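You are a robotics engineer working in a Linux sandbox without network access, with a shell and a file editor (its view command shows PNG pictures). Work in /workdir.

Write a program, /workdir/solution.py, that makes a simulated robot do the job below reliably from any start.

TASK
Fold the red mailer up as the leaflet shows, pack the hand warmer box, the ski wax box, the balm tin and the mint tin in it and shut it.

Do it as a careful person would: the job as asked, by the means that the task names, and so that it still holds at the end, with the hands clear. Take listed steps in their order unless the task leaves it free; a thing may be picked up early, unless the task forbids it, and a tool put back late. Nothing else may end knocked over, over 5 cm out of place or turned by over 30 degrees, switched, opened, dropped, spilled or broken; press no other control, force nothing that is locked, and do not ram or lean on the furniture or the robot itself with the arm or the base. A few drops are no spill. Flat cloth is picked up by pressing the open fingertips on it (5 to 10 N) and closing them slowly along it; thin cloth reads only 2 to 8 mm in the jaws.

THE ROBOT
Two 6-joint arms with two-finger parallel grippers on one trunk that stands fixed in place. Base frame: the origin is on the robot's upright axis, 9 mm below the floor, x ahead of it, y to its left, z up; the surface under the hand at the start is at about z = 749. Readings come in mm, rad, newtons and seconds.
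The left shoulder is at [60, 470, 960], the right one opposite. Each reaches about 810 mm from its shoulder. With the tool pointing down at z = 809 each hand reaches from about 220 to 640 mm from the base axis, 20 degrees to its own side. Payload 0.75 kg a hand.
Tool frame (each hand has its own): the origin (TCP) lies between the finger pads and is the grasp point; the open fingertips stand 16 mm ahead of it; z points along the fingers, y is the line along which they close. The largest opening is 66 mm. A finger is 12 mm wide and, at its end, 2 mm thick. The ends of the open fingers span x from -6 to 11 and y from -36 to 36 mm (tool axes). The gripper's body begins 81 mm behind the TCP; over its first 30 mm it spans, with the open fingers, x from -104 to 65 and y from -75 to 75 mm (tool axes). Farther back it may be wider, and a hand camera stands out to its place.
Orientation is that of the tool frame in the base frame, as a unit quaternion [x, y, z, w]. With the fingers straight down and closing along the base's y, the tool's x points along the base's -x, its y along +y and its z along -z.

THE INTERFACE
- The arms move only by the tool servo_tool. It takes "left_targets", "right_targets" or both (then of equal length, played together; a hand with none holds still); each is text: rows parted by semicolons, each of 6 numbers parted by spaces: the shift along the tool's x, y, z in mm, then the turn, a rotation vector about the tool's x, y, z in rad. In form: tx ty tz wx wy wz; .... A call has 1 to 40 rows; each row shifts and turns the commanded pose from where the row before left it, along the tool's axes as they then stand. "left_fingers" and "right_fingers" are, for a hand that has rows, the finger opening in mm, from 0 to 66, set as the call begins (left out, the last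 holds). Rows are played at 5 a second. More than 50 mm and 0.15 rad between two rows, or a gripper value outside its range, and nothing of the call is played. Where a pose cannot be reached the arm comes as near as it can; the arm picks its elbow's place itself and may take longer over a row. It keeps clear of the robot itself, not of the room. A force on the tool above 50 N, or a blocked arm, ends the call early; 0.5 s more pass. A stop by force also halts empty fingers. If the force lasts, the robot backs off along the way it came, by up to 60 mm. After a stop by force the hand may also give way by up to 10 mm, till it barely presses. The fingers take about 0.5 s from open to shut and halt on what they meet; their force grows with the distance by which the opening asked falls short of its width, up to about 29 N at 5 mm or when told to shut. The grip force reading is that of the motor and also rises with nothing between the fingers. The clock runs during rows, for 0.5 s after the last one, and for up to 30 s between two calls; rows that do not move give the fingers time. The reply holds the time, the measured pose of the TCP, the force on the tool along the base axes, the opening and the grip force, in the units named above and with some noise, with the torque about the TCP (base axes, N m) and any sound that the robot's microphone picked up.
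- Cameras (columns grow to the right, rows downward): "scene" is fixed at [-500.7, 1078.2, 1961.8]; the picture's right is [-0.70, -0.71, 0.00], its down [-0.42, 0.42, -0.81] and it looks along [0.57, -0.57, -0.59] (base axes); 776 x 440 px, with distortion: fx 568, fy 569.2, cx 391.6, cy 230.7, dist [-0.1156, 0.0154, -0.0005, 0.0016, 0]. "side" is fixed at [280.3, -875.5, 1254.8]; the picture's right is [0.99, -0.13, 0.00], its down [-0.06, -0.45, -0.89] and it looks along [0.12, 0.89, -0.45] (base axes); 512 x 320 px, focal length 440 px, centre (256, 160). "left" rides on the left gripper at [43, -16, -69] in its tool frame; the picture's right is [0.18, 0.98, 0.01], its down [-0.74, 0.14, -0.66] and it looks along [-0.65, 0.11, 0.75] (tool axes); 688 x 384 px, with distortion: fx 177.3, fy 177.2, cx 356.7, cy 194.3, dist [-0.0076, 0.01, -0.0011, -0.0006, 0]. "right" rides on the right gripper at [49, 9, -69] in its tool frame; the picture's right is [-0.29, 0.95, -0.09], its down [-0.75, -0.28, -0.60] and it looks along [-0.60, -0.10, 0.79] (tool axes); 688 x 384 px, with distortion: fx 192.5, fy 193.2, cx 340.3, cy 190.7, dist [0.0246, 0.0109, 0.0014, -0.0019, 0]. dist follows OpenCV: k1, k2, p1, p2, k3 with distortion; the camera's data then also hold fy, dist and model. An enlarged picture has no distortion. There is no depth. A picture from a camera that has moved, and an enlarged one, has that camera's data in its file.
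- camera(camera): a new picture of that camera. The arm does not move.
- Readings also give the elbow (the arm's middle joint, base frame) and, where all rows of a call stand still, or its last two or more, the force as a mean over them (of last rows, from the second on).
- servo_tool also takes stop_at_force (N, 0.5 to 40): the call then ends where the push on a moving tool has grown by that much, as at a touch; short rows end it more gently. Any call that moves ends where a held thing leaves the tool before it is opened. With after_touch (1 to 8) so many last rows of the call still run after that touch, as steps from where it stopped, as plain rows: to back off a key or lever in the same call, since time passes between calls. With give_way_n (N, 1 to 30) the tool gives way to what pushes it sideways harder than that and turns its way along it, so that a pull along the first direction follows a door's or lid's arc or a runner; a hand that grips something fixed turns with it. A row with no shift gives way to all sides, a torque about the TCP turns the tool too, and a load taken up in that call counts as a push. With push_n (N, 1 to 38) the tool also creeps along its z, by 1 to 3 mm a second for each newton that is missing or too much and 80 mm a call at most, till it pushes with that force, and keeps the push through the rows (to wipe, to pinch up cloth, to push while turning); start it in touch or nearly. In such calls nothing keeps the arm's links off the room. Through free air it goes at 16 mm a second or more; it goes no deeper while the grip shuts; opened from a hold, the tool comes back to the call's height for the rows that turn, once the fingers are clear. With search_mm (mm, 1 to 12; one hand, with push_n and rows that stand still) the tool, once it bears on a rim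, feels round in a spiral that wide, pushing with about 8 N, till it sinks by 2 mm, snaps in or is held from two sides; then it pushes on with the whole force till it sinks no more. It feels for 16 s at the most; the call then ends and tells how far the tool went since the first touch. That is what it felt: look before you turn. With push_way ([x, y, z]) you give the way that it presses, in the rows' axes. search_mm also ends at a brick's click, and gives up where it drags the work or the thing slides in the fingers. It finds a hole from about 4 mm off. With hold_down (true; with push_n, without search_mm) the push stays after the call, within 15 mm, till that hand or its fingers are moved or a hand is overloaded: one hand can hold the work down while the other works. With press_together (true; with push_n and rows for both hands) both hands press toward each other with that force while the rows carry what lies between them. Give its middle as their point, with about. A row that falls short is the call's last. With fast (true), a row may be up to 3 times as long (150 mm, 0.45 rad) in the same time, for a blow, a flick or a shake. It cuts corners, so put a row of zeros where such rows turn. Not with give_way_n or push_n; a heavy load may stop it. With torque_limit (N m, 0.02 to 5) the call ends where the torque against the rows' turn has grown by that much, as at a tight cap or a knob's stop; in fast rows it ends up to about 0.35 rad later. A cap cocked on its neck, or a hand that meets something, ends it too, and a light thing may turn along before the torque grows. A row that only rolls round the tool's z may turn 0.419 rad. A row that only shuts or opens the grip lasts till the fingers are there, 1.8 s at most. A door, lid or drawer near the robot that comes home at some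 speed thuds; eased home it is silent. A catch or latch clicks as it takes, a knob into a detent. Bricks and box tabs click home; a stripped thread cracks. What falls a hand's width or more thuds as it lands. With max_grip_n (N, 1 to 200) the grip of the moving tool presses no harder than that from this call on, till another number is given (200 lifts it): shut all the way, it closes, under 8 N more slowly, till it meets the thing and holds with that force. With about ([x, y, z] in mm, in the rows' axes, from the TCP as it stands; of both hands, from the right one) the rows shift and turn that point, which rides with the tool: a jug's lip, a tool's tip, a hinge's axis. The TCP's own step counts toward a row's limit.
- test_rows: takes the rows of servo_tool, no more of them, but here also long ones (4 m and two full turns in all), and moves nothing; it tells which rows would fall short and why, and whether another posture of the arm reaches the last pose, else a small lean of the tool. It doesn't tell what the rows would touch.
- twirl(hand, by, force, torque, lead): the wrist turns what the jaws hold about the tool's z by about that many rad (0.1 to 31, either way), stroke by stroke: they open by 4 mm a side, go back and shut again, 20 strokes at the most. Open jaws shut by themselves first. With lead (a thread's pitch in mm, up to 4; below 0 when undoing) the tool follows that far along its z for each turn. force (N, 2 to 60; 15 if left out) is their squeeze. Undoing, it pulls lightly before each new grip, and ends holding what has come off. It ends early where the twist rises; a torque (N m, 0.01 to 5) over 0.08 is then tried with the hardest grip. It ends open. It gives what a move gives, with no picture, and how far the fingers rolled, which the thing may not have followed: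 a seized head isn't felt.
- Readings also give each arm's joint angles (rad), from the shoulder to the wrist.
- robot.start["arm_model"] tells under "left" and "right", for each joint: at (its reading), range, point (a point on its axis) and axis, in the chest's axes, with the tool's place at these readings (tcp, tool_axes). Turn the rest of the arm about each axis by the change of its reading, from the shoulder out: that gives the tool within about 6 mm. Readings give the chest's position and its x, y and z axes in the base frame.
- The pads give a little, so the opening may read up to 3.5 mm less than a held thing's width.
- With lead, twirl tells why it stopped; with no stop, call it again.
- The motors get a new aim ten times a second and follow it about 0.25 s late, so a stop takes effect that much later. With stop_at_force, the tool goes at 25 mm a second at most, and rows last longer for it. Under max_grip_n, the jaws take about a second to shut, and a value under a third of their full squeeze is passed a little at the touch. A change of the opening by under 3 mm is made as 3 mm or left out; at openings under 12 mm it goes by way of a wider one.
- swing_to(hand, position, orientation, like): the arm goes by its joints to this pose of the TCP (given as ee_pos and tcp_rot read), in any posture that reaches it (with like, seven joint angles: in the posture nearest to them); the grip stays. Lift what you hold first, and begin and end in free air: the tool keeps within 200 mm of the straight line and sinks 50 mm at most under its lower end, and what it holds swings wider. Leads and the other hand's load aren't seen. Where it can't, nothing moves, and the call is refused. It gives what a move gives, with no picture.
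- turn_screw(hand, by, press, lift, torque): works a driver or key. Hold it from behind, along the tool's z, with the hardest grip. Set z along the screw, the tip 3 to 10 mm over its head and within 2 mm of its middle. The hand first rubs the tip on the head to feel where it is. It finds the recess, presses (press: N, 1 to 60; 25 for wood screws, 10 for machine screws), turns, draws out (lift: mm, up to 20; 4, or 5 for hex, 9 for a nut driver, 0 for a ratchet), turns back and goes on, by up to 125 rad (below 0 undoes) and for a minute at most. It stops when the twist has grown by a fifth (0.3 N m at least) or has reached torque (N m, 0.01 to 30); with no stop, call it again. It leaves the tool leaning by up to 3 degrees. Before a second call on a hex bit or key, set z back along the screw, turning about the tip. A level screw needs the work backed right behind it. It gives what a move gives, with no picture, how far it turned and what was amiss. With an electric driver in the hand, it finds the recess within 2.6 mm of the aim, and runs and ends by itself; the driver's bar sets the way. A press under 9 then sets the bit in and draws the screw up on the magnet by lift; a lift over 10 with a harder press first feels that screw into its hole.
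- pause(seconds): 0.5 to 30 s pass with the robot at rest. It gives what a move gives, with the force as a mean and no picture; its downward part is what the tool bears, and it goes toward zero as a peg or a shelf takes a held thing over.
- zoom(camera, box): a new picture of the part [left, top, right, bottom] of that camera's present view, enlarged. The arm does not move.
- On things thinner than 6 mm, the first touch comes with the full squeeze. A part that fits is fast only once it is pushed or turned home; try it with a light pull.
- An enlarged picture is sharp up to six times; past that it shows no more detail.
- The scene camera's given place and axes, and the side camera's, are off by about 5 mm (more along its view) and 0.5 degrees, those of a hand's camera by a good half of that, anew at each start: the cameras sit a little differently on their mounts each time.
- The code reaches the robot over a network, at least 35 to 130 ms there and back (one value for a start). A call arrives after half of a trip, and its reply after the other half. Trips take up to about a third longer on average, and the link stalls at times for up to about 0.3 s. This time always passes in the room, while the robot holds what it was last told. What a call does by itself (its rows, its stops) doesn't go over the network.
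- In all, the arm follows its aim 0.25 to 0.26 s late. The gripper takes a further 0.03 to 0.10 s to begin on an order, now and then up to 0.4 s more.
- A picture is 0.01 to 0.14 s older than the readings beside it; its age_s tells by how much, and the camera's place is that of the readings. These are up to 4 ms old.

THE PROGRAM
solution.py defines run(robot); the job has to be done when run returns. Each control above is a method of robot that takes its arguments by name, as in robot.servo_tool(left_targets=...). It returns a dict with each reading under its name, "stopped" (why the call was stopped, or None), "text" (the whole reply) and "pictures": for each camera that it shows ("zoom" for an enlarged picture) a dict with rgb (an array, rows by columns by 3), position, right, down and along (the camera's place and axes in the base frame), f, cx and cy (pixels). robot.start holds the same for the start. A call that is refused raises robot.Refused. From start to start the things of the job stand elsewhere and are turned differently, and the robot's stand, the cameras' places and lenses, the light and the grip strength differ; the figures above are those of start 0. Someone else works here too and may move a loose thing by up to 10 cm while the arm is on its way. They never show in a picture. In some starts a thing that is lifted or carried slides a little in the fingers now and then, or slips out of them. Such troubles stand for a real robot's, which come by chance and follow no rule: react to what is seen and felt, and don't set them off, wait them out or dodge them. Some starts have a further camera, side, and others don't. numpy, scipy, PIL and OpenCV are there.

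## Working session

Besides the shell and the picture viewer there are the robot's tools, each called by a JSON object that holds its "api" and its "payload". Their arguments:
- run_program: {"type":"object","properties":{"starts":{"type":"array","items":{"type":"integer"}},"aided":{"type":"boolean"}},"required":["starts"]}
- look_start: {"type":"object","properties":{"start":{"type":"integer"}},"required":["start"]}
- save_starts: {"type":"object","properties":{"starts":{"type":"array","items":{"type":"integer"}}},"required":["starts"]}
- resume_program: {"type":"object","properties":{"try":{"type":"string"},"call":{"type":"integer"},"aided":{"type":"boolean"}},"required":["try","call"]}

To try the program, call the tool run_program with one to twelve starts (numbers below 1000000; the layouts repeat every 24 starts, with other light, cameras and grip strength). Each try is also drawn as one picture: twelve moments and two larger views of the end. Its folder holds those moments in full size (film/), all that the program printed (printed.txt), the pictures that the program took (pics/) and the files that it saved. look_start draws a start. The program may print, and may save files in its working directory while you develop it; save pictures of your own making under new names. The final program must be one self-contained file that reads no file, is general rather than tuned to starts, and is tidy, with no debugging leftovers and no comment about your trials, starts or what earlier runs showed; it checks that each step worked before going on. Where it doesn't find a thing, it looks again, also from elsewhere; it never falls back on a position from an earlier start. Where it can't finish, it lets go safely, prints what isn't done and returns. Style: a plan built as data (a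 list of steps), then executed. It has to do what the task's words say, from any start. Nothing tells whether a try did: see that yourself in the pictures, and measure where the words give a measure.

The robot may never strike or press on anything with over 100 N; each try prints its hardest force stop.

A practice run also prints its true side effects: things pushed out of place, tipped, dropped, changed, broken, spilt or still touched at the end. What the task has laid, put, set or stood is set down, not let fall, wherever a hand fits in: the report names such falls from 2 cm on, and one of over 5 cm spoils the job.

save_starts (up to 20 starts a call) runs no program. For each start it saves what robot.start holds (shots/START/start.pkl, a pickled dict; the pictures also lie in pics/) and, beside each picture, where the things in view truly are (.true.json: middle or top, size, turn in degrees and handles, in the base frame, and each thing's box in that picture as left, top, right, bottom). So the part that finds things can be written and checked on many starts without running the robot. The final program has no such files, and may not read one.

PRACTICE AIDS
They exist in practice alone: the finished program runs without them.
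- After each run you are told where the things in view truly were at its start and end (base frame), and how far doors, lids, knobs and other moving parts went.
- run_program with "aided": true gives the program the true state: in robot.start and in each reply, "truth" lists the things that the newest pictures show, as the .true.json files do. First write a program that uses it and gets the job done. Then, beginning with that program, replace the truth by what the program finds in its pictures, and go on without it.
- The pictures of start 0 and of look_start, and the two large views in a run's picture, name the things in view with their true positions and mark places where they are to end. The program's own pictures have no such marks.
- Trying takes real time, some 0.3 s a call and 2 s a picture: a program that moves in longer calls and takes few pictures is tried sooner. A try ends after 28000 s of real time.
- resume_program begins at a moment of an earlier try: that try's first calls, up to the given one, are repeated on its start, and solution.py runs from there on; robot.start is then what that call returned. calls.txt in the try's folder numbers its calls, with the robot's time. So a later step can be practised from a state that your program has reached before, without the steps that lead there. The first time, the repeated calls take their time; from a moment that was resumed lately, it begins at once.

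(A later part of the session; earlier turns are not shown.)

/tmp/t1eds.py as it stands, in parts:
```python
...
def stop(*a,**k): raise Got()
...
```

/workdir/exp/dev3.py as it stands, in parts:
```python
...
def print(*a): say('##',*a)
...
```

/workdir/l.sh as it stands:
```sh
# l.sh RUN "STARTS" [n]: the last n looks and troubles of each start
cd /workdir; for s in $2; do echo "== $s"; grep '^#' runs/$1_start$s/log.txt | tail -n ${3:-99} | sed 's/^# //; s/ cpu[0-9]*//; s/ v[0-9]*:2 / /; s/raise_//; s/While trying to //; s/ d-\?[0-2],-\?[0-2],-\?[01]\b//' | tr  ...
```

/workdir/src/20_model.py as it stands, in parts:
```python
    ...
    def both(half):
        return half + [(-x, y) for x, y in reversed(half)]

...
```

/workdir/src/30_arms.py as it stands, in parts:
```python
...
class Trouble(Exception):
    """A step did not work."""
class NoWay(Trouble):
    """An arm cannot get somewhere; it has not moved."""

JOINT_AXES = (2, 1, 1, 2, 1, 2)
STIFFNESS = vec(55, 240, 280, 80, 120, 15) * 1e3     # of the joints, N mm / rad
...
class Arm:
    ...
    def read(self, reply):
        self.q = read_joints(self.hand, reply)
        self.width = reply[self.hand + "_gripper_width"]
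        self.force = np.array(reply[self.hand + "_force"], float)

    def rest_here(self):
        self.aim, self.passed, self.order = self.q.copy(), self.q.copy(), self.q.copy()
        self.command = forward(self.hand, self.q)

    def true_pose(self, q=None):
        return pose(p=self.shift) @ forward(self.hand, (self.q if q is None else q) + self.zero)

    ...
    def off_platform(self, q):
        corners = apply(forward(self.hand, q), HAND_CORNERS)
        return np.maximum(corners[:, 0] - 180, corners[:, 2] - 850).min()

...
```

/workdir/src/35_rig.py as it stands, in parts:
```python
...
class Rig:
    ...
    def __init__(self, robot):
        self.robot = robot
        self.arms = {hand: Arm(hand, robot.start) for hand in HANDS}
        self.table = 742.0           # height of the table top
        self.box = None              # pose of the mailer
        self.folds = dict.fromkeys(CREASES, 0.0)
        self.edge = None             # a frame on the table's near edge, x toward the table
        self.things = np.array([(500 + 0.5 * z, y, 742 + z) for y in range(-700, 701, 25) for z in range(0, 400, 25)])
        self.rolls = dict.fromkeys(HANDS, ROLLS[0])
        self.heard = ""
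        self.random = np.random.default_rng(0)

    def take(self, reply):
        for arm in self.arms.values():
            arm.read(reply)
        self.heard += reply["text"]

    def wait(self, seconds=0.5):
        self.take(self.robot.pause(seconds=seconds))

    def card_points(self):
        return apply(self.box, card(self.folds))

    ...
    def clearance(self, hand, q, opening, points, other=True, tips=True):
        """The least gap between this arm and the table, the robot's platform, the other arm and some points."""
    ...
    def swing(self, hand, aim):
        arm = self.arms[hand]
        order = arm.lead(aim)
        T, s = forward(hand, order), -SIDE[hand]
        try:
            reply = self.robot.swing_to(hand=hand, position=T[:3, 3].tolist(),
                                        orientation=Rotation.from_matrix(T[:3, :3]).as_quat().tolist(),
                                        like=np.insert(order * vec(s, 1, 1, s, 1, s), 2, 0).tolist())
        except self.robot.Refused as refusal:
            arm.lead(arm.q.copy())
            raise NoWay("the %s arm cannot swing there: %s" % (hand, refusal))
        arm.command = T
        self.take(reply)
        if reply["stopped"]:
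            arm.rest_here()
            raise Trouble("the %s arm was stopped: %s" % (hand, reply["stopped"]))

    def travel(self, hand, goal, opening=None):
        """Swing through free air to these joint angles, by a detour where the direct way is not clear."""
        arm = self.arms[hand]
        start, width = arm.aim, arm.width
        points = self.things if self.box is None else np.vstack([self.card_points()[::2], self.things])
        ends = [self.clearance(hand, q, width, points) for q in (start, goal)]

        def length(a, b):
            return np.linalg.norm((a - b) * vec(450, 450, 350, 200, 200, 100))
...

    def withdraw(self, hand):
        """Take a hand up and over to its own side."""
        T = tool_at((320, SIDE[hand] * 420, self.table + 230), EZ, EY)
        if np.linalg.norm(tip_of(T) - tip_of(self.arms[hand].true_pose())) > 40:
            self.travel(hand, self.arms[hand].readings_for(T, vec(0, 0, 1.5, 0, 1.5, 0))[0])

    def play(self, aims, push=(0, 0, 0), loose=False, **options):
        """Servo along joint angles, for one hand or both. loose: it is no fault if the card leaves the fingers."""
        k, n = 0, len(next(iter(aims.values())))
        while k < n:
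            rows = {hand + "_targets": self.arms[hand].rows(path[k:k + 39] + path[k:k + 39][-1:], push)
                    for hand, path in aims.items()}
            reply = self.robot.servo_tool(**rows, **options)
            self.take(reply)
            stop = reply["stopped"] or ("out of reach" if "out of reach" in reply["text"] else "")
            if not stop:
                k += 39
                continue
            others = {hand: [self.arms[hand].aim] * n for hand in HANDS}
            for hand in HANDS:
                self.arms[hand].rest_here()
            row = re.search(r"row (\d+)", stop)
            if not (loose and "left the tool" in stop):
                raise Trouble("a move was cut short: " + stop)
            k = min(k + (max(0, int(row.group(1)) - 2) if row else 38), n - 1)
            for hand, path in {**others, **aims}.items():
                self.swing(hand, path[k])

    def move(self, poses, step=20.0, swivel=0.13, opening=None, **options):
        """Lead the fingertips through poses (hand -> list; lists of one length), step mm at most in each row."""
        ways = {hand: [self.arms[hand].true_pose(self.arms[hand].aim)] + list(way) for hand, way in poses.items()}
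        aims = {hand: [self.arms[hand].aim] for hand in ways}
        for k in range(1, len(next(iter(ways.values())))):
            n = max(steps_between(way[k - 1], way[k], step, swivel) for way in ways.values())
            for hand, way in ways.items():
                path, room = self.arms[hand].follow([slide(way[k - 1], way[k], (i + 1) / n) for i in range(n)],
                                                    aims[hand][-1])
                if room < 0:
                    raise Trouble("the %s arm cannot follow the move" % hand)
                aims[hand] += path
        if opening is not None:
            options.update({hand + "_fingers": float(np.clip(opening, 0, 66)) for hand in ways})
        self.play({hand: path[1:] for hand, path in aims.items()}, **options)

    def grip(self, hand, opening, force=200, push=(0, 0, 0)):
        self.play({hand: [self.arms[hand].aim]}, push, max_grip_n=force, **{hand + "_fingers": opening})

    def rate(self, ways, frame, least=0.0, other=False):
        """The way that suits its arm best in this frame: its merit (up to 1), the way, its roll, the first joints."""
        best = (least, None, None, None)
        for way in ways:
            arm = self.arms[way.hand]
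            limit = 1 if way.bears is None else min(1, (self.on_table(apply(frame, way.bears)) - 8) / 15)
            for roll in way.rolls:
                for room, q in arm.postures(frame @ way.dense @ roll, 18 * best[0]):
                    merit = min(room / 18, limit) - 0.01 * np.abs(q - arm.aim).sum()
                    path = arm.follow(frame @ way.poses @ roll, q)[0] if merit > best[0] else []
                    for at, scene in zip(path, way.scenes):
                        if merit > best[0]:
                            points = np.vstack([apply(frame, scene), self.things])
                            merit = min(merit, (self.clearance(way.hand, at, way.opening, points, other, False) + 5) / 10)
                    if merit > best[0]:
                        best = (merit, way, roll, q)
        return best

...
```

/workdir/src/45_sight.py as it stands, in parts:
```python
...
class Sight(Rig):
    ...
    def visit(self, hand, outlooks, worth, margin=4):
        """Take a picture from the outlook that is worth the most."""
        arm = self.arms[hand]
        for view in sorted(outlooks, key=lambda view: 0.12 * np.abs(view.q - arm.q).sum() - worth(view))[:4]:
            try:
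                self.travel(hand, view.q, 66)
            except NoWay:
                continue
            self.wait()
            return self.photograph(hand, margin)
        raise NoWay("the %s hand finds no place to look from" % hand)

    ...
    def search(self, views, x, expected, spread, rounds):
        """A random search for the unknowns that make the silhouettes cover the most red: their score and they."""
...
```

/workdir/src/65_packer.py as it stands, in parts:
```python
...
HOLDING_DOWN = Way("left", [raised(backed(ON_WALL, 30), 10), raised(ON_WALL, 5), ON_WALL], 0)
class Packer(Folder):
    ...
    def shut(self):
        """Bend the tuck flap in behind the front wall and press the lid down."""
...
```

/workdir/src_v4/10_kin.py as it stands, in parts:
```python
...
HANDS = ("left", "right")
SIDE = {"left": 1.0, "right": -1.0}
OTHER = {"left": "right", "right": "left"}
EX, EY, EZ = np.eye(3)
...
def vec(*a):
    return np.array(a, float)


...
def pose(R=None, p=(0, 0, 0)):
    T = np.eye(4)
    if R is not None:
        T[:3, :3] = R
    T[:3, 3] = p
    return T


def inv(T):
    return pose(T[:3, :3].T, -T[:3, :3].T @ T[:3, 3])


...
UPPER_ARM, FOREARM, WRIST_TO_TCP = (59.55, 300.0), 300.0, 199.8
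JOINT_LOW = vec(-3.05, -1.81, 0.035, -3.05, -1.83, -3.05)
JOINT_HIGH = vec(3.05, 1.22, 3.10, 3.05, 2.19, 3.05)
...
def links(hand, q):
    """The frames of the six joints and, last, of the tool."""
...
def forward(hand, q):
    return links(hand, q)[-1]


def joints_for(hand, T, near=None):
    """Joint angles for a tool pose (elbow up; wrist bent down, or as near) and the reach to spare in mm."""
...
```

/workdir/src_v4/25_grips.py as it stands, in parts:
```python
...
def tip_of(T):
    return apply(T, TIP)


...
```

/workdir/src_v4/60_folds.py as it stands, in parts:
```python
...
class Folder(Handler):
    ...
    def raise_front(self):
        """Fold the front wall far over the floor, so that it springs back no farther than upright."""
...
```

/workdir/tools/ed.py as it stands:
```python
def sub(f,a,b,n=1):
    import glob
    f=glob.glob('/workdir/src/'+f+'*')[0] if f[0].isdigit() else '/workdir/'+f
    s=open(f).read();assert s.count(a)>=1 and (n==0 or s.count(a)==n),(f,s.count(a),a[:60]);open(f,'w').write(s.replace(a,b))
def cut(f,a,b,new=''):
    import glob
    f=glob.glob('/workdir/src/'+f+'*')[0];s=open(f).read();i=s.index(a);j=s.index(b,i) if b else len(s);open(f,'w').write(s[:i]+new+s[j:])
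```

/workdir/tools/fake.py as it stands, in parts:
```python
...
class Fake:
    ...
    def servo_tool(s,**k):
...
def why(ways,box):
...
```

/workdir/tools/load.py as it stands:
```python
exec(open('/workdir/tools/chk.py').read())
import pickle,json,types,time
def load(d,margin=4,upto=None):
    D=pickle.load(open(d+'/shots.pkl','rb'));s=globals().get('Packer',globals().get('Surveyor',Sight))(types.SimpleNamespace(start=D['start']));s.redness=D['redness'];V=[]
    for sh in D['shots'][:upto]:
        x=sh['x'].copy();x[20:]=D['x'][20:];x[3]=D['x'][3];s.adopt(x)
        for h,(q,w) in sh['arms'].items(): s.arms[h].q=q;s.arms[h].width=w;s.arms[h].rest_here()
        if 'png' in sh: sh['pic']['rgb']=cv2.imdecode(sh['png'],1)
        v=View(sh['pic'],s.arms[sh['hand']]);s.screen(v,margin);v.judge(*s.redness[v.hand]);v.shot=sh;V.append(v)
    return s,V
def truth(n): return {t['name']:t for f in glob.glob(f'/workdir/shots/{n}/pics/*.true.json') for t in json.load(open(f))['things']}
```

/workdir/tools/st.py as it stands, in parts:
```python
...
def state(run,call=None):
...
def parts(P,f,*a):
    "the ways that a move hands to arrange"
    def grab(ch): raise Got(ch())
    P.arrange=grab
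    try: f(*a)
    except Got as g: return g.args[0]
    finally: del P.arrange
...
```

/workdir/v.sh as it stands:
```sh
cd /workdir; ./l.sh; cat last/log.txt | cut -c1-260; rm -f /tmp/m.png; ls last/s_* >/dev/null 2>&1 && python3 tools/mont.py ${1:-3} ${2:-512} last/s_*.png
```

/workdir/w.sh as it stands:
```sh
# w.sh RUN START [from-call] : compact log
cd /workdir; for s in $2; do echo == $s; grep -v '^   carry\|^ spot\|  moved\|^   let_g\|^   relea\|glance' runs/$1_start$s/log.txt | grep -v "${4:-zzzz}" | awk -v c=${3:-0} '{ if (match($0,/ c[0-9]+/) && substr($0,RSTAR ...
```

```bash
cd /workdir && ./l.sh 071 7; ./w.sh 071 7 500 | tail -50; cat t.sh; cat tools/st.py | cut -c1-260
```

```text
== 7
cal [-0.9 -0.6  0.2]
## clear the middle of the table: the hand warmer box is not under the hand.
## at [(clear_table, 1784), (park, 1363), (carry, 1326), (misplacement, 2065), (misplacement, 1277)] c125
recover c131 t198 (318 85 -114) 
crank c206 t320 (319 85 -114) fe-=24
shift c224 t350 (407 -15 -114) fe-=26
lead_by_ear c246 t396 (403 -15 -118) F=53 fe-=6
shift c267 t432 (410 -99 -126) F=54
front c288 t472 (410 -98 -125) F=87 fe+=-9 fe-=-4
crank c305 t501 (411 -97 -125) be+=25
shift c323 t529 (380 -36 -110) F=86
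lead_by_ear c344 t572 (381 -34 -110) B=49 be+=10
shift c362 t610 (390 -24 -96) F=86
lead_by_ear c388 t663 (388 -23 -95) B=76 be+=9
fold_ears c415 t731 (389 -24 -95) B=73 fe-=85 be-=82
fold_ears c441 t793 (390 -22 -95) B=72 fe+=85 be+=81/77
shift c460 t825 (394 -13 -80) F=87
crease_strip c493 t884 (396 -13 -80) o+=32 t+=55
roll_strip c541 t972 (395 -13 -79) F=96/88 B=90 o+=90 i+=90/87 fe-=84 be-=88/78
shift c559 t999 (401 -23 -101) F=93
## raise the left side wall and roll it in: the fingers missed the side strip.
## at [(<lambda>, 1960), (roll_side, 1754), (crease_strip, 1686)] c576
recover c600 t1074 v98:4 (375 -12 -109) lid=8 t-=9 i-=57/65 be-=84/78
## raise the left side wall and roll it in: the mailer has no place where the arms have room.
## at [(<lambda>, 1960), (roll_side, 1756), (roll_strip, 1704), (arrange, 1579)] c600
## stop
== 7
 roll_ c500 l 1,0,-1 w1.9 
 roll_ c503 r 1,1,-1 w55.1 o+=80 t+=74 be+=86
 roll_ c504 l -1,1,-1 w1.9 o+=78 t+=76 be+=88 be-=81
 roll_ c505 r 1,1,0 w55.1 o+=82 t+=85 i+=4 fe+=88
 roll_ c506 r 0,1,1 w49.7 d2,4,1 o+=85 t+=95 i+=8
 roll_ c507 r -1,1,4 w40.8 d2,4,1 t+=89 i+=26
 roll_ c508 r -1,3,4 w32.7 o+=87 i+=44
 TEXT ['stopped in row 3 (right hand): the held thing left the tool']
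 roll_ c512 r -1,2,3 w21.9 o+=89 t+=98 i+=56
 seat_ c513 r -1,1,4 w26.5 i+=62 be-=80
 seat_ c514 r -3,2,1 w16.2 t+=77 i+=93
 seat_ c515 r -4,1,4 w17.0 o+=90 t+=74 i+=96 fe+=90 be+=90
 seat_ c516 r 0,1,3 w8.6 t+=72 i+=108
 seat_ c517 r 1,0,3 w8.4 d-2,3,-1 
 seat_ c518 r 1,0,1 w25.4 t+=78 i+=101
 seat_ c519 r 2,0,0 w25.7 
 TEXT ['heard: click']
 seat_ c520 r 0,0,-1 w9.7 t+=81
 seat_ c521 r -1,1,2 w9.2 tilt2 t+=94 i+=87
 seat_ c522 r 0,-1,-2 w8.6 d0,4,0 
 seat_ c523 r 0,-1,-2 w8.6 d-1,4,0 
 seat_ c524 r 2,-2,-4 w25.7 d0,5,1 
 seat_ c525 r 1,1,-2 w25.7 
 seat_ c526 r 1,-1,-1 w0.0 
 seat_ c527 r 0,2,1 w0.0 
 seat_ c528 r 0,2,1 w0.0 be-=78
 seat_ c530 r 2,1,-3 w0.0 
# roll_strip c541 t972 v92:2 cpu1 (395 -13 -79) d-2,0,0 F=96/88 B=90 o+=90 i+=90/87 fe-=84 be-=88/78
 pinch c547 r 0,1,-2 w25.9 F=88 B=90
 pinch c548 r 0,1,-2 w2.4 F=91
 lead_ c549 r 0,1,3 w1.9 d-10,-9,22 tilt3 
 fold c550 r 1,0,-1 w25.9 d-10,-8,22 
 fold c551 r 1,-1,-2 w25.9 d-10,-8,22 
# shift c559 t999 v95:2 cpu1 (401 -23 -101) d-2,0,0 F=93
 pinch c567 r 0,0,-2 w25.9 
 pinch c568 r 0,0,-2 w1.9 
 lead_ c569 r 0,1,-1 w1.9 tilt3 
 lead_ c570 r 1,-1,-1 w1.9 tilt9 
 creas c573 l -17,7,-3 w20.5 d-10,-5,1 tilt8 t-=2 i-=2
 creas c574 r 8,6,1 w1.9 d-11,-6,1 F=89 t-=7 i-=8
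 creas c575 l 6,5,9 w23.0 d-7,-1,2 o-=-2 t-=2 i-=121
 creas c576 l 4,4,3 w0.0 d-7,-1,1 t-=6
## While trying to raise the left side wall and roll it in: the fingers missed the side strip.
## at [('<lambda>', 1960), ('roll_side', 1754), ('crease_strip', 1686)] c576
# recover c600 t1074 v98:4 cpu8 (375 -12 -109) d-1,1,0 lid=8 t-=9 i-=57/65 be-=84/78
## While trying to raise the left side wall and roll it in: the mailer has no place where the arms have room.
## at [('<lambda>', 1960), ('roll_side', 1756), ('roll_strip', 1704), ('arrange', 1579)] c600
## stop
# t.sh < script : run an offline script with tools/st.py loaded
cd /workdir; export OMP_NUM_THREADS=1 OPENBLAS_NUM_THREADS=1; f=$(mktemp /tmp/tXXXX.py); (echo "exec(open('/workdir/tools/st.py').read())"; cat) > $f; timeout 560 python3 -u $f "$@"
"from st import *; P=state('062_start3',649)  -> offline Packer with the saved state (src as it is now)"
import glob,pickle,types,sys
exec(''.join(open(f).read()+'\n\n' for f in sorted(glob.glob('/workdir/src/*.py'))),globals())
np.set_printoptions(precision=1,suppress=True,linewidth=200)
def state(run,call=None):
    D=pickle.load(open('/workdir/runs/%s/states.pkl'%run,'rb'));d=pickle.loads(D[max(k for k in D if call is None or k<=call)])
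    st=pickle.load(open('/workdir/runs/%s/shots.pkl'%run,'rb'))['start']
    P=Packer(types.SimpleNamespace(start=st))
    for g,v in zip(P.goods,d.pop('goods')): g.__dict__.update(v)
    for h,v in d.pop('arms').items(): P.arms[h].__dict__.update(v)
    P.__dict__.update(d);P.unsure=cKDTree(P.unsure)
    if len(P.stand) and not P.screens: P.screens=[P.stand[[1,16,494,509]]]
    return P
class Got(Exception): pass
def parts(P,f,*a):
    "the ways that a move hands to arrange"
    def grab(ch): raise Got(ch())
    P.arrange=grab
    try: f(*a)
    except Got as g: return g.args[0]
    finally: del P.arrange
def why(P,way,box=None):
    box=P.box if box is None else box;arm=P.arms[way.hand]
    for r,roll in enumerate(way.rolls):
        for room,q in arm.postures(box@way.dense@roll):
            if room<-25: continue
            path=arm.follow(box@way.poses@roll,q)[0]
            print(' ',way.hand,'roll',r,'room %.0f'%room,'gaps',[round(P.clearance(way.hand,at,way.opening,np.vstack([apply(box,s),P.things]),False,False)) for at,s in zip(path,way.scenes)])
def limits(P,way,box=None):
    "which limit is the tightest along a way"
    box=P.box if box is None else box;arm=P.arms[way.hand];out=[]
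    for r,roll in enumerate(way.rolls):
        for room,q in arm.postures(box@way.dense@roll):
            if room<-30: continue
            L=[]
            for k,T in enumerate(box@way.dense@roll):
                q,spare=arm.readings_for(T,q);m=np.degrees(np.minimum(q-JOINT_LOW,JOINT_HIGH-q))
                L+=[((spare-3)/1.5,'reach',k),(m.min(),'j%d'%m.argmin(),k),(math.degrees(abs(q[4]))*1.2-6,'sing',k),(2*arm.off_platform(q),'plat',k)]
            b={}
            for v,n,k in sorted(L): b.setdefault(n,(v,k))
            out.append('r%d '%r+' '.join('%s %.0f@%d'%(n,*v) for n,v in list(b.items())[:3]))
    return way.hand[0]+' n%d '%len(way.dense)+' | '.join(out)
def shots(run,idx,P=None):
    "views of a run, judged and screened as they were"
    S=pickle.load(open('/workdir/runs/%s/shots.pkl'%run,'rb'));P=P or state(run);V=[]
    for i in idx:
        sh=S['shots'][i];P.adopt(sh['x'])
        for h,(q,w) in sh['arms'].items(): P.arms[h].q,P.arms[h].width=q,w
        v=View({**sh['pic'],'rgb':cv2.imdecode(sh['png'],-1)},P.arms[sh['hand']]);P.screen(v);v.judge(*S['redness'][sh['hand']]);v.sh=sh;V.append(v)
    return P,V
def xtrue(v):
    x=v.sh['x'].copy();T=v.sh['off']@v.sh['tbox'];x[:3]=*T[:2,3],heading(T);x[FOLDS]=[v.sh['tfolds'][c] for c in CREASES];return x
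def draw(P,V,x,cols=3,w=500,what='rgb'):
    ims=[]
    for v in V:
        poses=P.seen_poses(v,x);_,_,px,out=v.contour(poses);m=v.silhouette(poses);ys,xs=np.nonzero(m)
        im=(v.rgb*(0.5+0.5*v.clear[...,None]) if what=='rgb' else np.dstack([v.evidence*127+128]*3)).astype(np.uint8);im=cv2.resize(im,None,fx=4,fy=4,interpolation=cv2.INTER_CUBIC)
        if len(px):
            wrong=(v.sample(v.evidence,px[:,None]+out[:,None]*[[-2],[2]])*vec(-1,1)>0.5).any(-1);off=v.edges(px,out,2)
            for p,wr,o in zip(px,wrong,off): cv2.circle(im,tuple(((p+.5)*4).astype(int).tolist()),2,(0,0,255) if wr else (0,255,0) if abs(o)<1.5 else (255,255,0),-1)
        c=int(xs.min()+xs.max())*2,int(ys.min()+ys.max())*2;r=int(max(np.ptp(xs),np.ptp(ys)*4/3))*2+50
        im=cv2.getRectSubPix(im,(2*r,r*3//2),c);ims.append(cv2.resize(im,(w,w*3//4),interpolation=cv2.INTER_AREA))
    ims+=[ims[0]*0]*(-len(ims)%cols);cv2.imwrite('/tmp/m.png',np.vstack([np.hstack(ims[i:i+cols]) for i in range(0,len(ims),cols)])[...,::-1])
def gaps(way,folds,skip=()):
    "nearest panels along a way, per roll"
    ps=panel_poses(folds)
    for r,roll in enumerate(way.rolls):
        L=sorted((hand_gap(T@roll,way.opening,apply(ps[n],CARD_POINTS[n])).min()-1.4,n,k) for k,T in enumerate(way.poses) for n in PANELS if n not in skip);b={}
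        for v,n,k in L: b.setdefault(n,(v,k))
        print('  roll',r,', '.join('%s %.0f@%d'%(n,*v) for n,v in list(b.items())[:4]))
def bestplace(P,ps,n=1500,c=(420,-40,-100),s=(40,70,20)):
    "the placement with the most joint room"
    def m(at,least):
        w=99
        for ways in ps:
            if w>least: w=min(w,max(r for way in ways for roll in way.rolls for r,_ in P.arms[way.hand].postures(P.placed(*at)@way.dense@roll,least)))
        return w
    b=(-60,vec(*c));rng=np.random.default_rng(0)
    for k in range(n):
        at=rng.normal(c,s) if k<n/2 else rng.normal(b[1],vec(*s)/6);v=m(at,b[0])
        if v>b[0]: b=(v,at)
    return b
```

```bash
cd /workdir && for s in 1 2 16 22; do echo == $s; grep "^## " runs/071_start$s/log.txt | cut -c1-220; done; sed -n 220,228p runs/071_start2/calls.txt | cut -c1-330; for s in 1 2 16; do grep "creas c" runs/071_start$s/log.txt | awk 'NR<5 || (NR>6 && NR<11)'; done
```

```text
== 1
## While trying to raise the right side wall and roll it in: the left arm was stopped: stopped (right hand): the held thing left the tool; the commanded pose is now the measured one.
## at [('<lambda>', 1959), ('roll_side', 1756), ('roll_strip', 1719), ('work', 649), ('move', 615), ('play', 2069), ('play', 599), ('swing', 525)] c493
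## While trying to pack the mint tin: a move was cut short: stopped in row 10 (left hand): the held thing left the tool; the commanded pose is now the measured one.
## at [('<lambda>', 1949), ('pack', 1803), ('carry', 1333), ('move', 615), ('play', 2069), ('play', 596)] c759
## The mailer is folded, packed and shut.
== 2
## While trying to fold the front wall up: the left arm cannot swing there: it found no way there; nothing moved.
## at [('raise_front', 1622), ('lift_wall', 1609), ('lead_by_ear', 1597), ('fold', 1453), ('pinch', 1431), ('begin', 644), ('travel', 569), ('swing', 520)] c223
## The mailer is folded, packed and shut.
== 16
## While trying to raise the right side wall and roll it in: the right arm was stopped: stopped (right hand): the held thing left the tool; the commanded pose is now the measured one.
## at [('<lambda>', 1959), ('roll_side', 1756), ('roll_strip', 1719), ('work', 649), ('move', 615), ('play', 2069), ('play', 599), ('swing', 525)] c504
## While trying to shut the lid: the left arm has no clear way.
## at [('shut', 1903), ('hold_down', 1849), ('begin', 644), ('travel', 567)] c981
## The mailer is folded, packed and shut.
== 22
## While trying to clear the middle of the table: the fingers missed the balm tin.
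## at [('clear_table', 1784), ('park', 1363), ('carry', 1331)] c130
## While trying to pack the hand warmer box: a move was cut short: stopped in row 7 (left hand): the held thing left the tool; the commanded pose is now the measured one.
## at [('<lambda>', 1949), ('pack', 1803), ('carry', 1333), ('move', 615), ('play', 2069), ('play', 596)] c713
## While trying to pack the mint tin: a move was cut short: stopped in row 7 (right hand): the held thing left the tool; the commanded pose is now the measured one.
## at [('<lambda>', 1949), ('pack', 1803), ('carry', 1333), ('move', 615), ('play', 2069), ('play', 596)] c847
## stop
220 320.0 s swing_to
221 321.1 s pause
222 321.1 s camera
223 324.4 s swing_to
224 326.7 s swing_to
225 329.5 s swing_to
226 330.4 s servo_tool
227 331.5 s pause
228 331.5 s camera
   creas c454 r 1,-1,-1 w22.0  tilt11 
   creas c455 l 1,0,0 w2.0  o+=4 t+=2
   creas c456 r 2,0,-1 w22.3  o+=24 t+=8 i+=7
   creas c457 r 2,0,-1 w2.6  o+=32 t+=12 i+=2
   creas c588 l 0,-1,-1 w22.0  tilt10 
   creas c589 r 1,2,-1 w2.0  o-=4 t-=2 i-=2
   creas c590 l -2,1,-2 w22.3  o-=22 t-=9 i-=7
   creas c591 l -2,1,-2 w2.6  o-=30 t-=13 i-=2
   creas c481 r 1,0,-1 w21.6  tilt11 
   creas c482 l 1,1,0 w1.8  o+=5 t+=2 i+=2
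   creas c483 r 2,1,-1 w21.7  o+=25 t+=8 i+=6
   creas c484 r 2,2,-1 w2.3  o+=32 t+=12 i+=3
   creas c584 l 0,0,-1 w21.8  tilt10 
   creas c585 r 0,2,1 w1.8  tilt2 o-=4 t-=2 i-=2
   creas c586 l -3,1,-1 w22.1 d-1,-3,0 o-=22 t-=9 i-=7
   creas c587 l -4,1,-2 w2.3 d-1,-3,0 o-=30 t-=12 i-=4 be-=80
   creas c466 r 0,0,0 w22.3  tilt11 
   creas c467 l 0,1,0 w1.9  o+=4 t+=2
   creas c468 r 2,0,-2 w22.5  o+=24 t+=8 i+=7
   creas c469 r 1,1,-1 w2.5  o+=32 t+=14 i+=1
   creas c666 l -1,-2,-1 w21.8  tilt10 
   creas c667 r 1,1,-1 w1.9  o-=4 t-=2 i-=2
   creas c668 l -3,-1,-3 w22.1  o-=22 t-=9 i-=7
   creas c669 l -2,0,-3 w2.3  o-=31 t-=13 i-=2 be-=76
```

```bash
cd /workdir && ./w.sh 071 16 940 | head -50; cat src/10_kin.py | sed -n 1,121p
```

```text
== 16
# shift c943 t1596 v136:2 cpu1 (465 -45 -100) d0,0,0 t-=90/84 i-=90/95
 pinch c948 r 1,0,-2 w25.8 
 pinch c949 r 0,1,-2 w8.6 
 lead_ c950 r 0,1,-1 w8.8 d-11,-2,2 
 fold c951 r 1,0,-2 w25.8 d-11,-2,2 
 fold c952 r 0,0,-1 w25.8 d-11,-2,2 
# shift c962 t1630 v139:2 cpu1 (465 -56 -102) d0,1,0 t-=90/84 i-=90/95
 pinch c969 l 0,-1,-3 w21.8 
 pinch c970 l 0,-1,-2 w1.9 
 tuck_ c973 l -1,2,2 w1.9 r 0,1,-1 w0.0 d2,-6,0 tilt2 w+=90 w-=93
 tuck_ c974 r -1,0,-1 w0.0 d2,-6,0 tilt2 w+=87
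 shut c978 r 0,4,4 w61.5 d2,-5,0 B=91 lid=38 tuck=64
 shut c981 l 0,-1,-2 w11.8 d2,-5,0 
## While trying to shut the lid: the left arm has no clear way.
## at [('shut', 1903), ('hold_down', 1849), ('begin', 644), ('travel', 567)] c981
# recover c999 t1696 v142:3 cpu4 (472 -55 -102) d0,1,0 lid=30/27 w+=82 t-=90/84 i-=90/95 w-=80
 pinch c1006 r 1,0,0 w25.6 
 pinch c1007 r 1,1,1 w1.9 
 hold_ c1011 l -1,0,-1 w0.0 lid=29 tuck=56 t-=92 i-=87
 hold_ c1012 l 0,0,-2 w0.0 t-=94 i-=85 w-=84
 lead_ c1013 r -3,-4,0 w1.9 B=89 lid=-10 tuck=48 w+=58 w-=70
 lead_ c1015 r -2,-2,-2 w1.9 lid=1 w-=74
 reope c1016 l 1,1,0 w0.0 w-=56
# reopen c1035 t1768 v146:3 cpu4 (474 -54 -101) d0,3,0 lid=3 tuck=47 w+=59 w-=57
 pinch c1041 l -1,0,-2 w22.5 i+=87
 pinch c1042 l 0,0,-2 w1.9 
 tuck_ c1045 l -1,2,4 w1.9 r 0,0,-2 w0.0 d1,-5,0 tilt3 w+=92 w-=93
 tuck_ c1046 r -1,-1,-1 w0.0 d1,-5,0 tilt3 w+=87
 shut c1050 r 2,5,4 w63.0 d2,-4,-1 tilt2 B=91 lid=37 tuck=60
 shut c1053 l 0,1,0 w11.8 
 hold_ c1058 l 0,-1,-1 w0.0 
 hold_ c1059 l 0,-2,-3 w0.0 
 shut c1060 r 1,3,2 w63.2 
 shut c1061 r 0,0,0 w59.2 lid=44 tuck=62
 shut c1062 r -2,-1,5 w51.9 tuck=88
 shut c1063 r -3,-1,7 w41.6 tuck=106
 shut c1064 r -3,0,8 w35.1 tuck=123
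 shut c1065 r -5,-1,8 w35.7 lid=52
 shut c1066 r -4,-3,4 w35.7 lid=55
 shut c1067 r -4,-5,-1 w35.7 lid=60 tuck=121 w+=88
 shut c1068 r -3,-3,-1 w37.4 lid=66 tuck=118 w-=88
 shut c1069 r -2,-3,-2 w37.4 lid=74 tuck=108
 shut c1070 r 0,-1,-2 w41.2 tuck=101
 shut c1071 r 2,7,1 w60.9 
 shut c1072 r 3,5,-2 w60.7 lid=85 tuck=94
 shut c1073 r 3,5,1 w60.7 lid=89 tuck=90
 shut c1074 r 3,5,-1 w60.5 lid=91 tuck=88
 shut c1075 l 0,0,-1 w0.0 
 shut c1077 r 3,3,-1 w60.3 
import collections
import contextlib
import copy
import functools
import itertools
import math
import re

import cv2
import numpy as np
from scipy.spatial import ConvexHull, cKDTree
from scipy.spatial.distance import cdist
from scipy.spatial.transform import Rotation

HANDS = ("left", "right")
SIDE = {"left": 1.0, "right": -1.0}
OTHER = {"left": "right", "right": "left"}
EX, EY, EZ = np.eye(3)
NOTHING = np.zeros((0, 3))


# ---------------------------------------------------------------- poses

def vec(*a):
    return np.array(a, float)


def unit(v):
    v = np.asarray(v, float)
    return v / np.linalg.norm(v)


def rot(w):
    """Rotation matrix of a rotation vector."""
    return cv2.Rodrigues(np.asarray(w, float))[0]


def rotvec(R):
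    return Rotation.from_matrix(R).as_rotvec()


def turn(axis, degrees):
    return rot(unit(axis) * math.radians(degrees))


def pose(R=None, p=(0, 0, 0)):
    T = np.eye(4)
    if R is not None:
        T[:3, :3] = R
    T[:3, 3] = p
    return T


def inv(T):
    return pose(T[:3, :3].T, -T[:3, :3].T @ T[:3, 3])


def apply(T, p):
    return np.asarray(p, float) @ T[:3, :3].T + T[:3, 3]


def blend(A, B, s):
    return pose(A[:3, :3] @ rot(s * rotvec(A[:3, :3].T @ B[:3, :3])), A[:3, 3] + s * (B[:3, 3] - A[:3, 3]))


def heading(T):
    return math.degrees(math.atan2(T[1, 0], T[0, 0]))


def wrap(a):
    return (a + math.pi) % (2 * math.pi) - math.pi


# ---------------------------------------------------------------- arm kinematics
# Joint angles here are those of the right arm; the left arm reads three of them with the other sign.

UPPER_ARM, FOREARM, WRIST_TO_TCP = (59.55, 300.0), 300.0, 199.8
JOINT_LOW = vec(-3.05, -1.81, 0.035, -3.05, -1.83, -3.05)
JOINT_HIGH = vec(3.05, 1.22, 3.10, 3.05, 2.19, 3.05)


def shoulder(hand):
    return vec(60, 470 * SIDE[hand], 960)


def read_joints(hand, reply):
    q = np.array(reply[hand + "_joint angles"], float)[[0, 1, 3, 4, 5, 6]]
    s = -SIDE[hand]
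    return q * vec(s, 1, 1, s, 1, s)


def links(hand, q):
    """The frames of the six joints and, last, of the tool."""
    offsets = ((0, 0, 0), (0, 0, 0), (UPPER_ARM[0], 0, UPPER_ARM[1]), (0, 0, 200), (0, 0, FOREARM - 200), (0, 0, 0))
    T, out = pose(p=shoulder(hand)), []
    for axis, angle, offset in zip((EZ, EY, EY, EZ, EY, EZ), q, offsets):
        T = T @ pose(rot(axis * angle), offset)
        out.append(T)
    return out + [T @ pose(p=(0, 0, WRIST_TO_TCP))]


def forward(hand, q):
    return links(hand, q)[-1]


def joints_for(hand, T, near=None):
    """Joint angles for a tool pose (elbow up; wrist bent down, or as near) and the reach to spare in mm."""
    w = T[:3, 3] - WRIST_TO_TCP * T[:3, 2] - shoulder(hand)
    a, b, d = math.hypot(*UPPER_ARM), FOREARM, np.linalg.norm(w)
    spare, d = a + b - d, min(max(d, 30.0), a + b - 1e-3)
    slope = math.atan2(math.hypot(w[0], w[1]), w[2])
    upper = slope - math.acos((a * a + d * d - b * b) / (2 * a * d))
    fore = slope + math.acos((b * b + d * d - a * a) / (2 * b * d))
    q0, q1 = math.atan2(w[1], w[0]), upper - math.atan2(*UPPER_ARM)
    M = (rot(EZ * q0) @ rot(EY * fore)).T @ T[:3, :3]
    q = vec(q0, q1, fore - q1, math.atan2(M[1, 2], M[0, 2]), math.acos(np.clip(M[2, 2], -1, 1)),
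            math.atan2(M[2, 1], -M[2, 0]))
    if near is not None:
        flipped = q * vec(1, 1, 1, 1, -1, 1) + vec(0, 0, 0, math.pi, 0, math.pi)
        q = min((near + wrap(a - near) for a in (q, flipped)), key=lambda a: np.abs(a - near).sum())
    return q, spare
```

```bash
cd /workdir && cat f2.sh f24.sh; ls tools exp; sed -n 1,60p tools/fake2.py 2>/dev/null | cut -c1-240
```

```text
cd /workdir; export OMP_NUM_THREADS=1 OPENBLAS_NUM_THREADS=1; (timeout 550 python3 -u tools/fake.py $1 > /tmp/a.txt 2>&1 &  timeout 550 python3 -u tools/fake.py $2 > /tmp/b.txt 2>&1; wait); for f in a b; do tail -n 60 /tmp/$f.txt | grep -v '\^\^' | cut -c1-220 | tr '\n' ';' ; echo; done
cd /workdir; export OMP_NUM_THREADS=1 OPENBLAS_NUM_THREADS=1; mkdir -p /tmp/f; echo ${2:-$(seq 0 23)} | tr ' ' '\n' | xargs -P2 -I{} sh -c "timeout 400 python3 -u tools/fake.py {} $1 > /tmp/f/{}.txt 2>&1"; for n in ${2:-$(seq 0 23)}; do echo -n "$n: "; grep -v '^\[array\|^clear_table .. ok' /tmp/f/$n.txt | tr '\n' ';' | sed 's/raise_front \[\] ok//g; s/  */ /g; s/back ear/be/g' | tr -d "'[]" | cut -c1-260; done
exp:
dev.py
dev2.py
dev3.py
e1.py
e2.py
e3.py
e4.py
e5.py
e6.py
e7.py
e8.py
e9.py
f1.py
f10.py
f11.py
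f12.py
f13.py
f2.py
f3.py
f4.py
f5.py
f6.py
f7.py
f8.py
f9.py
g1.py
lib0.py
lib1.py
ops.py
sw.py

tools:
cal1.py
cal2.py
chk.py
db.py
db2.py
des.py
ed.py
fake.py
load.py
mis.py
mont.py
res.sh
rl.py
room.py
sh.py
st.py
```

```bash
cd /workdir && cat tools/fake.py | cut -c1-260
```

```text
"""Kinematic stand-in for the robot: runs the plan on recorded maps. usage: fake.py START"""
exec(open('/workdir/tools/load.py').read())
import traceback
class Fake:
    class Refused(Exception): pass
    def __init__(s,p): s.q={h:p.arms[h].q for h in HANDS};s.w={h:66. for h in HANDS};s.t=0
    def reply(s,**k):
        r=dict(stopped=None,text='click')
        for h in HANDS:
            g=-SIDE[h];r[h+'_joint angles']=np.insert(s.q[h]*[g,1,1,g,1,g],2,0);r[h+'_gripper_width']=s.w[h];r[h+'_force']=[0,0,0]
        return r
    pause=reply
    def swing_to(s,hand,position,orientation,like):
        s.q[hand]=read_joints(hand,{hand+'_joint angles':like});s.t+=3;return s.reply()
    def servo_tool(s,**k):
        for h in HANDS:
            if h+'_targets' in k:
                s.q[h]=P.arms[h].aim;s.t+=.5+.2*k[h+'_targets'].count(';');s.w[h]=k.get(h+'_fingers',s.w[h])
                if k.get('max_grip_n')==11: s.w[h]=60
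                if k.get(h+'_fingers')==0:
                    f=sys._getframe()
                    while f:
                        n=f.f_code.co_name;L=f.f_locals
                        if n=='travel': break
                        w={'carry':lambda:L['good'].size[0]-1,'pinch':lambda:L['way'].thick-.8,'clamp':lambda:8.5,'crease_strip':lambda:2,'shift':lambda:8.5,'seat_tab':lambda:8.5}.get(n)
                        if w: s.w[h]=w();break
                        f=f.f_back
        return s.reply()
def setup(n):
    global P
    rec=sorted(glob.glob(f'/workdir/runs/05[5-9]_start{n}')+glob.glob(f'/workdir/runs/0[6-9]?_start{n}'));T=truth(n)
    if rec: P,V=load(rec[0],upto=30);V=V[:22:2]+V[22:30];P.find_goods(V);P.map_table(V)
    else:
        P,V=load('/workdir/runs/055_start17',upto=30);m=T['red mailer'];P.box=P.placed(*m['centre'][:2],m['yaw']);P.edge=P.placed(min(240,*[T[g.name]['centre'][0]-50 for g in P.goods]),0,0);P.unsure=cKDTree([(0,0,0)])
        l=T.get('leaflet',dict(centre=(680,330),yaw=-90));foot=P.placed(*l['centre'][:2],l['yaw']+90)@pose(p=(-72,-228,0));board=block((0,),range(-10,471,16),range(0,300,18));P.stand=apply(foot,np.vstack([board+0.5*board[:,2:]*EX,block(range(0,220,10),(-10,),(
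    for g in P.goods: t=T[g.name];g.pose=P.placed(*t['centre'][:2],t['yaw']+90);g.size=vec(*t['size'][1::-1])
    P.mind_things();P.robot=Fake(P)
    def look(h,*a): P.withdraw(OTHER[h]);P.withdraw(h)
    P.look=look;P.spot=lambda g:look('left');P.glance=lambda *a:None;P.misplacement=lambda *a:np.zeros(3)
    sh=P.shift;P.shift=lambda goal:(print('   shift',goal[:2,3].round(),round(heading(goal))),sh(goal))
    ar=P.arrange
    cr=P.crank;P.crank=lambda w:(print('   crank',w.note[0],w.hand),cr(w))
    fo=P.fold
    def fold(w,*a,**k):
        if w.route: print(' leg',w.hand[0],list(w.folds),round(heading(P.box@w.route[-1])),end='')
        f=dict(P.folds);fo(w,*a,**k)
    P.fold=fold
    def arrange(parts):
        try: r=ar(parts)
        except NoWay: print([why(w,P.box) for w in parts()]);raise
        m=[10*P.rate(w,P.box,-1)[0] for w in parts()];print('%s'%np.round(m),[why(w,P.box) for w in parts()] if min(m)<2 else '',end=' ');return r
    P.arrange=arrange
    return P
def why(ways,box):
    o=[]
    for w in ways:
        arm=P.arms[w.hand]
        for i,roll in enumerate(w.rolls):
            room,q=max(arm.postures(box@w.dense@roll),key=lambda a:a[0]);path=arm.follow(box@w.poses@roll,q)[0]
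            c=[P.clearance(w.hand,at,w.opening,np.vstack([apply(box,sc),P.things]),False,False) for at,sc in zip(path,w.scenes)]
            o+=['%s%d room %.0f gap %.0f@%d'%(w.hand[0],i,room,min(c),np.argmin(c))]
    return ', '.join(o)
def step(name,*a):
    t=time.time()
    try: getattr(P,name)(*a);print(name,[getattr(x,'name',x) for x in a],'ok t=%d cpu=%d'%(P.robot.t,time.time()-t))
    except Trouble as e: print(name,'FAIL',e,[(f.name,f.lineno) for f in traceback.extract_tb(e.__traceback__)][1:]);sys.exit()
if __name__=='__main__':
    setup(int(sys.argv[1]))
    step('clear_table');print([g.pose[:2,3].round() for g in P.goods])
    while not P.flattened:
        step('raise_front')
        if P.folds['front']==60: P.folds['front']=47
    P.folds['front']=86
    if len(sys.argv)>2: sys.exit()
    while P.folds['back']<70: step('raise_back');P.folds['back']={60:47,78:73}.get(P.folds['back'],0)
    for sd in (-1,1): step('fold_ears',sd)
    for sd in (1,1,-1,-1): step('roll_side',sd)
    G=P.goods
    for a in ((G[0],-1),(G[1],1),(G[2],-1,G[0]),(G[3],1,G[1])):
        while a[0].seat is None: step('pack',*a)
    step('fold_flaps');P.folds['tuck']=56;step('shut')
```

```bash
cd /workdir && cat >> tools/st.py <<'E'
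def fake(p):
    "attach the kinematic stand-in"
    global P;P=p;src=open('/workdir/tools/fake.py').read();exec(src[src.index('class Fake'):src.index('def setup')],globals())
    P.robot=Fake(P);P.robot.w={h:a.width for h,a in P.arms.items()}
    def look(h,*a): P.withdraw(OTHER[h]);P.withdraw(h)
    P.look=look;P.spot=lambda g:look('left');P.glance=lambda *a:None;P.misplacement=lambda *a:np.zeros(3);return P
E
./t.sh <<'E'
P=fake(state('071_start16',962))
hd=P.hold_down
def f():
    arm=P.arms['left'];pts=np.vstack([P.card_points()[::2],P.things])
    m,way,roll,q=P.rate([HOLDING_DOWN],P.box,other=True)
    print('merit',m,np.degrees(arm.aim),np.degrees(q),roll[0,0])
    print([ (round(P.clearance('left',x,arm.width,pts,False)),round(P.clearance('left',x,arm.width,pts))) for x in np.linspace(arm.aim,q,12)])
    print(tip_of(inv(P.box)@arm.true_pose()),(inv(P.box)@arm.true_pose())[:3,:3].T,(HOLDING_DOWN.poses[0]@roll)[:3,:3].T)
    why(P,HOLDING_DOWN)
    hd()
P.hold_down=f
try: P.shut();print('ok')
except Trouble as e: print(e)
P=fake(state('071_start2',222))
sw=P.swing
def g(h,q):
    a=P.arms[h].aim;path=np.array([forward(h,x)[:3,3] for x in np.linspace(a,q,15)])
    print(h,np.degrees(a),np.degrees(q),np.linalg.norm(path - np.linspace(path[0], path[-1], 15), axis=1).max().round(),path[[0,-1]].round().tolist(),path[:,2].min().round(),min(P.arms[h].off_platform(x) for x in np.linspace(a,q,15)).round());sw(h,q)
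P.swing=g;P.look=lambda *a:None;P.raise_front()
E
```

```text
merit 0.896834387182771 [ -62.4   41.   108.7  116.6   61.  -153.2] [-32.2  47.9  65.6 134.1 -58.8   2.8] 1.0
[(36, 36), (12, 12), (1, 1), (-7, -7), (-5, -5), (-10, -10), (-12, -12), (-10, -10), (-7, -7), (-8, -8), (1, 1), (15, 15)]
[-130.1  -46.4  108.3] [[ 0.  -0.2 -1. ]
 [-1.  -0.  -0. ]
 [-0.   1.  -0.2]] [[ 0.   1.   0. ]
 [ 0.8  0.   0.6]
 [ 0.6  0.  -0.8]]
  left roll 0 room -2 gaps [15, 12, 11]
  left roll 0 room 17 gaps [15, 12, 11]
  left roll 1 room -3 gaps [2, 7, 7]
  left roll 1 room 16 gaps [2, 7, 7]
the left arm has no clear way
left [-13.   39.2  63.4 130.3 -82.3 -56.1] [-32.1  35.  104.8  36.  -71.1  38.2] 67.0 [[539.0, 204.0, 958.0], [487.0, 72.0, 992.0]] 958.0 153.0
left [-32.1  35.  104.8  36.  -71.1  38.2] [-46.4  31.5 136.7   1.8 -40.3 141.8] 34.0 [[487.0, 72.0, 992.0], [351.0, 158.0, 768.0]] 768.0 8.0
```

```bash
cd /workdir && rm -rf src_v5 && cp -r src src_v5 && python3 - <<'E'
exec(open('tools/ed.py').read())
sub('30','''JOINT_AXES =''','''class Slipped(Trouble):
    """A move was stopped because what the fingers touched has left them."""


JOINT_AXES =''')
sub('35','''        self.heard = ""
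''','''        self.shunned = {hand: [] for hand in HANDS}      # postures to which no way was found
        self.heard = ""
''')
sub('35','''        if reply["stopped"]:
            arm.rest_here()
            raise Trouble("the %s arm was stopped: %s" % (hand, reply["stopped"]))
''','''        self.heed(reply["stopped"])
''')
sub('35','''    def wait(self''','''    def heed(self, stop):
        """A stop leaves both arms commanded to where they are."""
        if stop:
            for arm in self.arms.values():
                arm.rest_here()
            raise (Slipped if "left the tool" in stop else Trouble)("a move was cut short: " + stop.split(";")[0])

    def wait(self''')
cut('35','    def travel(','    def withdraw','''    def clear_route(self, hand, goal, direct):
        """The shortest row of postures that was found to take an arm to these joint angles through free air; or None."""
        arm = self.arms[hand]
        start, width = arm.aim, arm.width
        points = self.things if self.box is None else np.vstack([self.card_points()[::2], self.things])
        ends = [self.clearance(hand, q, width, points) for q in (start, goal)]

        def length(a, b):
            return np.linalg.norm((a - b) * vec(450, 450, 350, 200, 200, 100))

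        def is_clear(route):
            for a, b in zip(route, route[1:]):
                for q in self.random.permutation(np.linspace(a, b, 2 + int(length(a, b) / 18))):
                    need = min([22] + [gap - 3 + 0.15 * length(q, end) for gap, end in zip(ends, (start, goal))])
                    if self.clearance(hand, q, width, points) < need:
                        return False
            return True

        def drawn_back(q, by):
            frames = links(hand, q)
            way = self.random.uniform(size=2) @ vec((-0.2, 0.5 * SIDE[hand], 0.8), -frames[-1][:3, 2])
            wrist = frames[4][:3, 3] + (way + self.random.normal(size=3) * 0.4) * by
            return np.r_[joints_for(hand, pose(p=wrist + WRIST_TO_TCP * EZ))[0][:3], q[3:]]

        routes = [[start, goal]] * direct
        for k in range(240):
            between = start + (goal - start) * self.random.uniform(size=6)
            vias = [drawn_back(q, 40 + k) for q in ([between], [start, goal], [start, between, goal])[k % 3]]
            if all(((q > JOINT_LOW + 0.03) & (q < JOINT_HIGH - 0.03)).all() and q[2] > 0.4 for q in vias):
                routes.append([start, *vias, goal])
        routes.sort(key=lambda route: sum(60 + length(a, b) for a, b in zip(route, route[1:])))
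        return next(filter(is_clear, routes), None)

    def travel(self, hand, goal, opening=None, tries=4):
        """Swing through free air to these joint angles, by a detour where the direct way is not clear."""
        def hops(a, b):
            """The robot swings by a way of its own where the direct one is much bent, so that is gone in parts."""
            path = np.array([forward(hand, q)[:3, 3] for q in np.linspace(a, b, 15)])
            bend = np.linalg.norm(path - np.linspace(path[0], path[-1], 15), axis=1).max()
            if bend < 140 and path[:, 2].min() > path[[0, -1], 2].min() - 30:
                return [b]
            return hops(a, (a + b) / 2) + hops((a + b) / 2, b)

        for route in filter(None, (self.clear_route(hand, goal, k == 0) for k in range(tries))):
            with contextlib.suppress(NoWay):
                for q in sum(map(hops, route, route[1:]), []):
                    self.swing(hand, q)
                break
        else:
            self.shunned[hand].append(goal)
            raise NoWay("the %s arm has no clear way" % hand)
        if opening is not None and abs(opening - self.arms[hand].width) > 1.5:
            self.grip(hand, opening)

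''')
cut('35','    def play(','    def move(','''    def play(self, aims, push=(0, 0, 0), loose=False, **options):
        """Servo along joint angles, for one hand or both. loose: it is no fault if the card leaves the fingers."""
        k, n, slips = 0, len(next(iter(aims.values()))), 0
        paths = {hand: aims.get(hand, [arm.aim] * n) for hand, arm in self.arms.items()}
        while k < n:
            try:
                for hand in HANDS * (slips > 0):
                    self.swing(hand, paths[hand][k])
                rows = {hand + "_targets": self.arms[hand].rows(path[k:k + 39] + path[k:k + 39][-1:], push)
                        for hand, path in aims.items()}
                reply = self.robot.servo_tool(**rows, **options)
                self.take(reply)
                self.heed(reply["stopped"] or "out of reach" * ("out of reach" in reply["text"]))
                k += 39
            except Slipped as slip:
                slips += 1
                if not loose or slips > 6:
                    raise
                row = re.search(r"row (\\d+)", str(slip))
                k = min(k + (max(0, int(row.group(1)) - 2) if row else 0), n - 1)

''')
sub('35','''                    merit = min(room / 18, limit) - 0.01 * np.abs(q - arm.aim).sum()
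''','''                    merit = min(room / 18, limit) - 0.01 * np.abs(q - arm.aim).sum()
                    merit -= 0.5 * sum(np.abs(q - failed).sum() < 0.25 for failed in self.shunned[way.hand])
''')
sub('45','self.travel(hand, view.q, 66)','self.travel(hand, view.q, 66, 1)')
E
grep -h "left the tool" runs/07*/log.txt runs/06[1-9]*/log.txt | sed 's/[0-9]\+/N/g' | cut -c1-120 | sort | uniq -c
./t.sh <<'E'
import time
P=fake(state('071_start16',962))
hd=P.hold_down
def f():
    m,way,roll,q=P.rate([HOLDING_DOWN],P.box,other=True);t=time.time()
    print([len(P.clear_route('left',q,True) or []) for _ in range(10)],time.time()-t)
    hd()
P.hold_down=f
try: P.shut();print('ok')
except Trouble as e: print(e)
E
```

```text
      2   TEXT ['stopped (right hand): the held thing left the tool']
     10   TEXT ['stopped in row N (left hand): the held thing left the tool']
     16   TEXT ['stopped in row N (right hand): the held thing left the tool']
      1 ## While trying to pack the hand warmer box: a move was cut short: stopped in row N (left hand): the held thing left the
      1 ## While trying to pack the mint tin: a move was cut short: stopped in row N (left hand): the held thing left the tool; 
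      1 ## While trying to pack the mint tin: a move was cut short: stopped in row N (right hand): the held thing left the tool;
      1 ## While trying to raise the right side wall and roll it in: the left arm was stopped: stopped (right hand): the held th
      1 ## While trying to raise the right side wall and roll it in: the right arm was stopped: stopped (right hand): the held t
[0, 0, 0, 0, 0, 0, 0, 0, 0, 0] 25.696688175201416
ok
```

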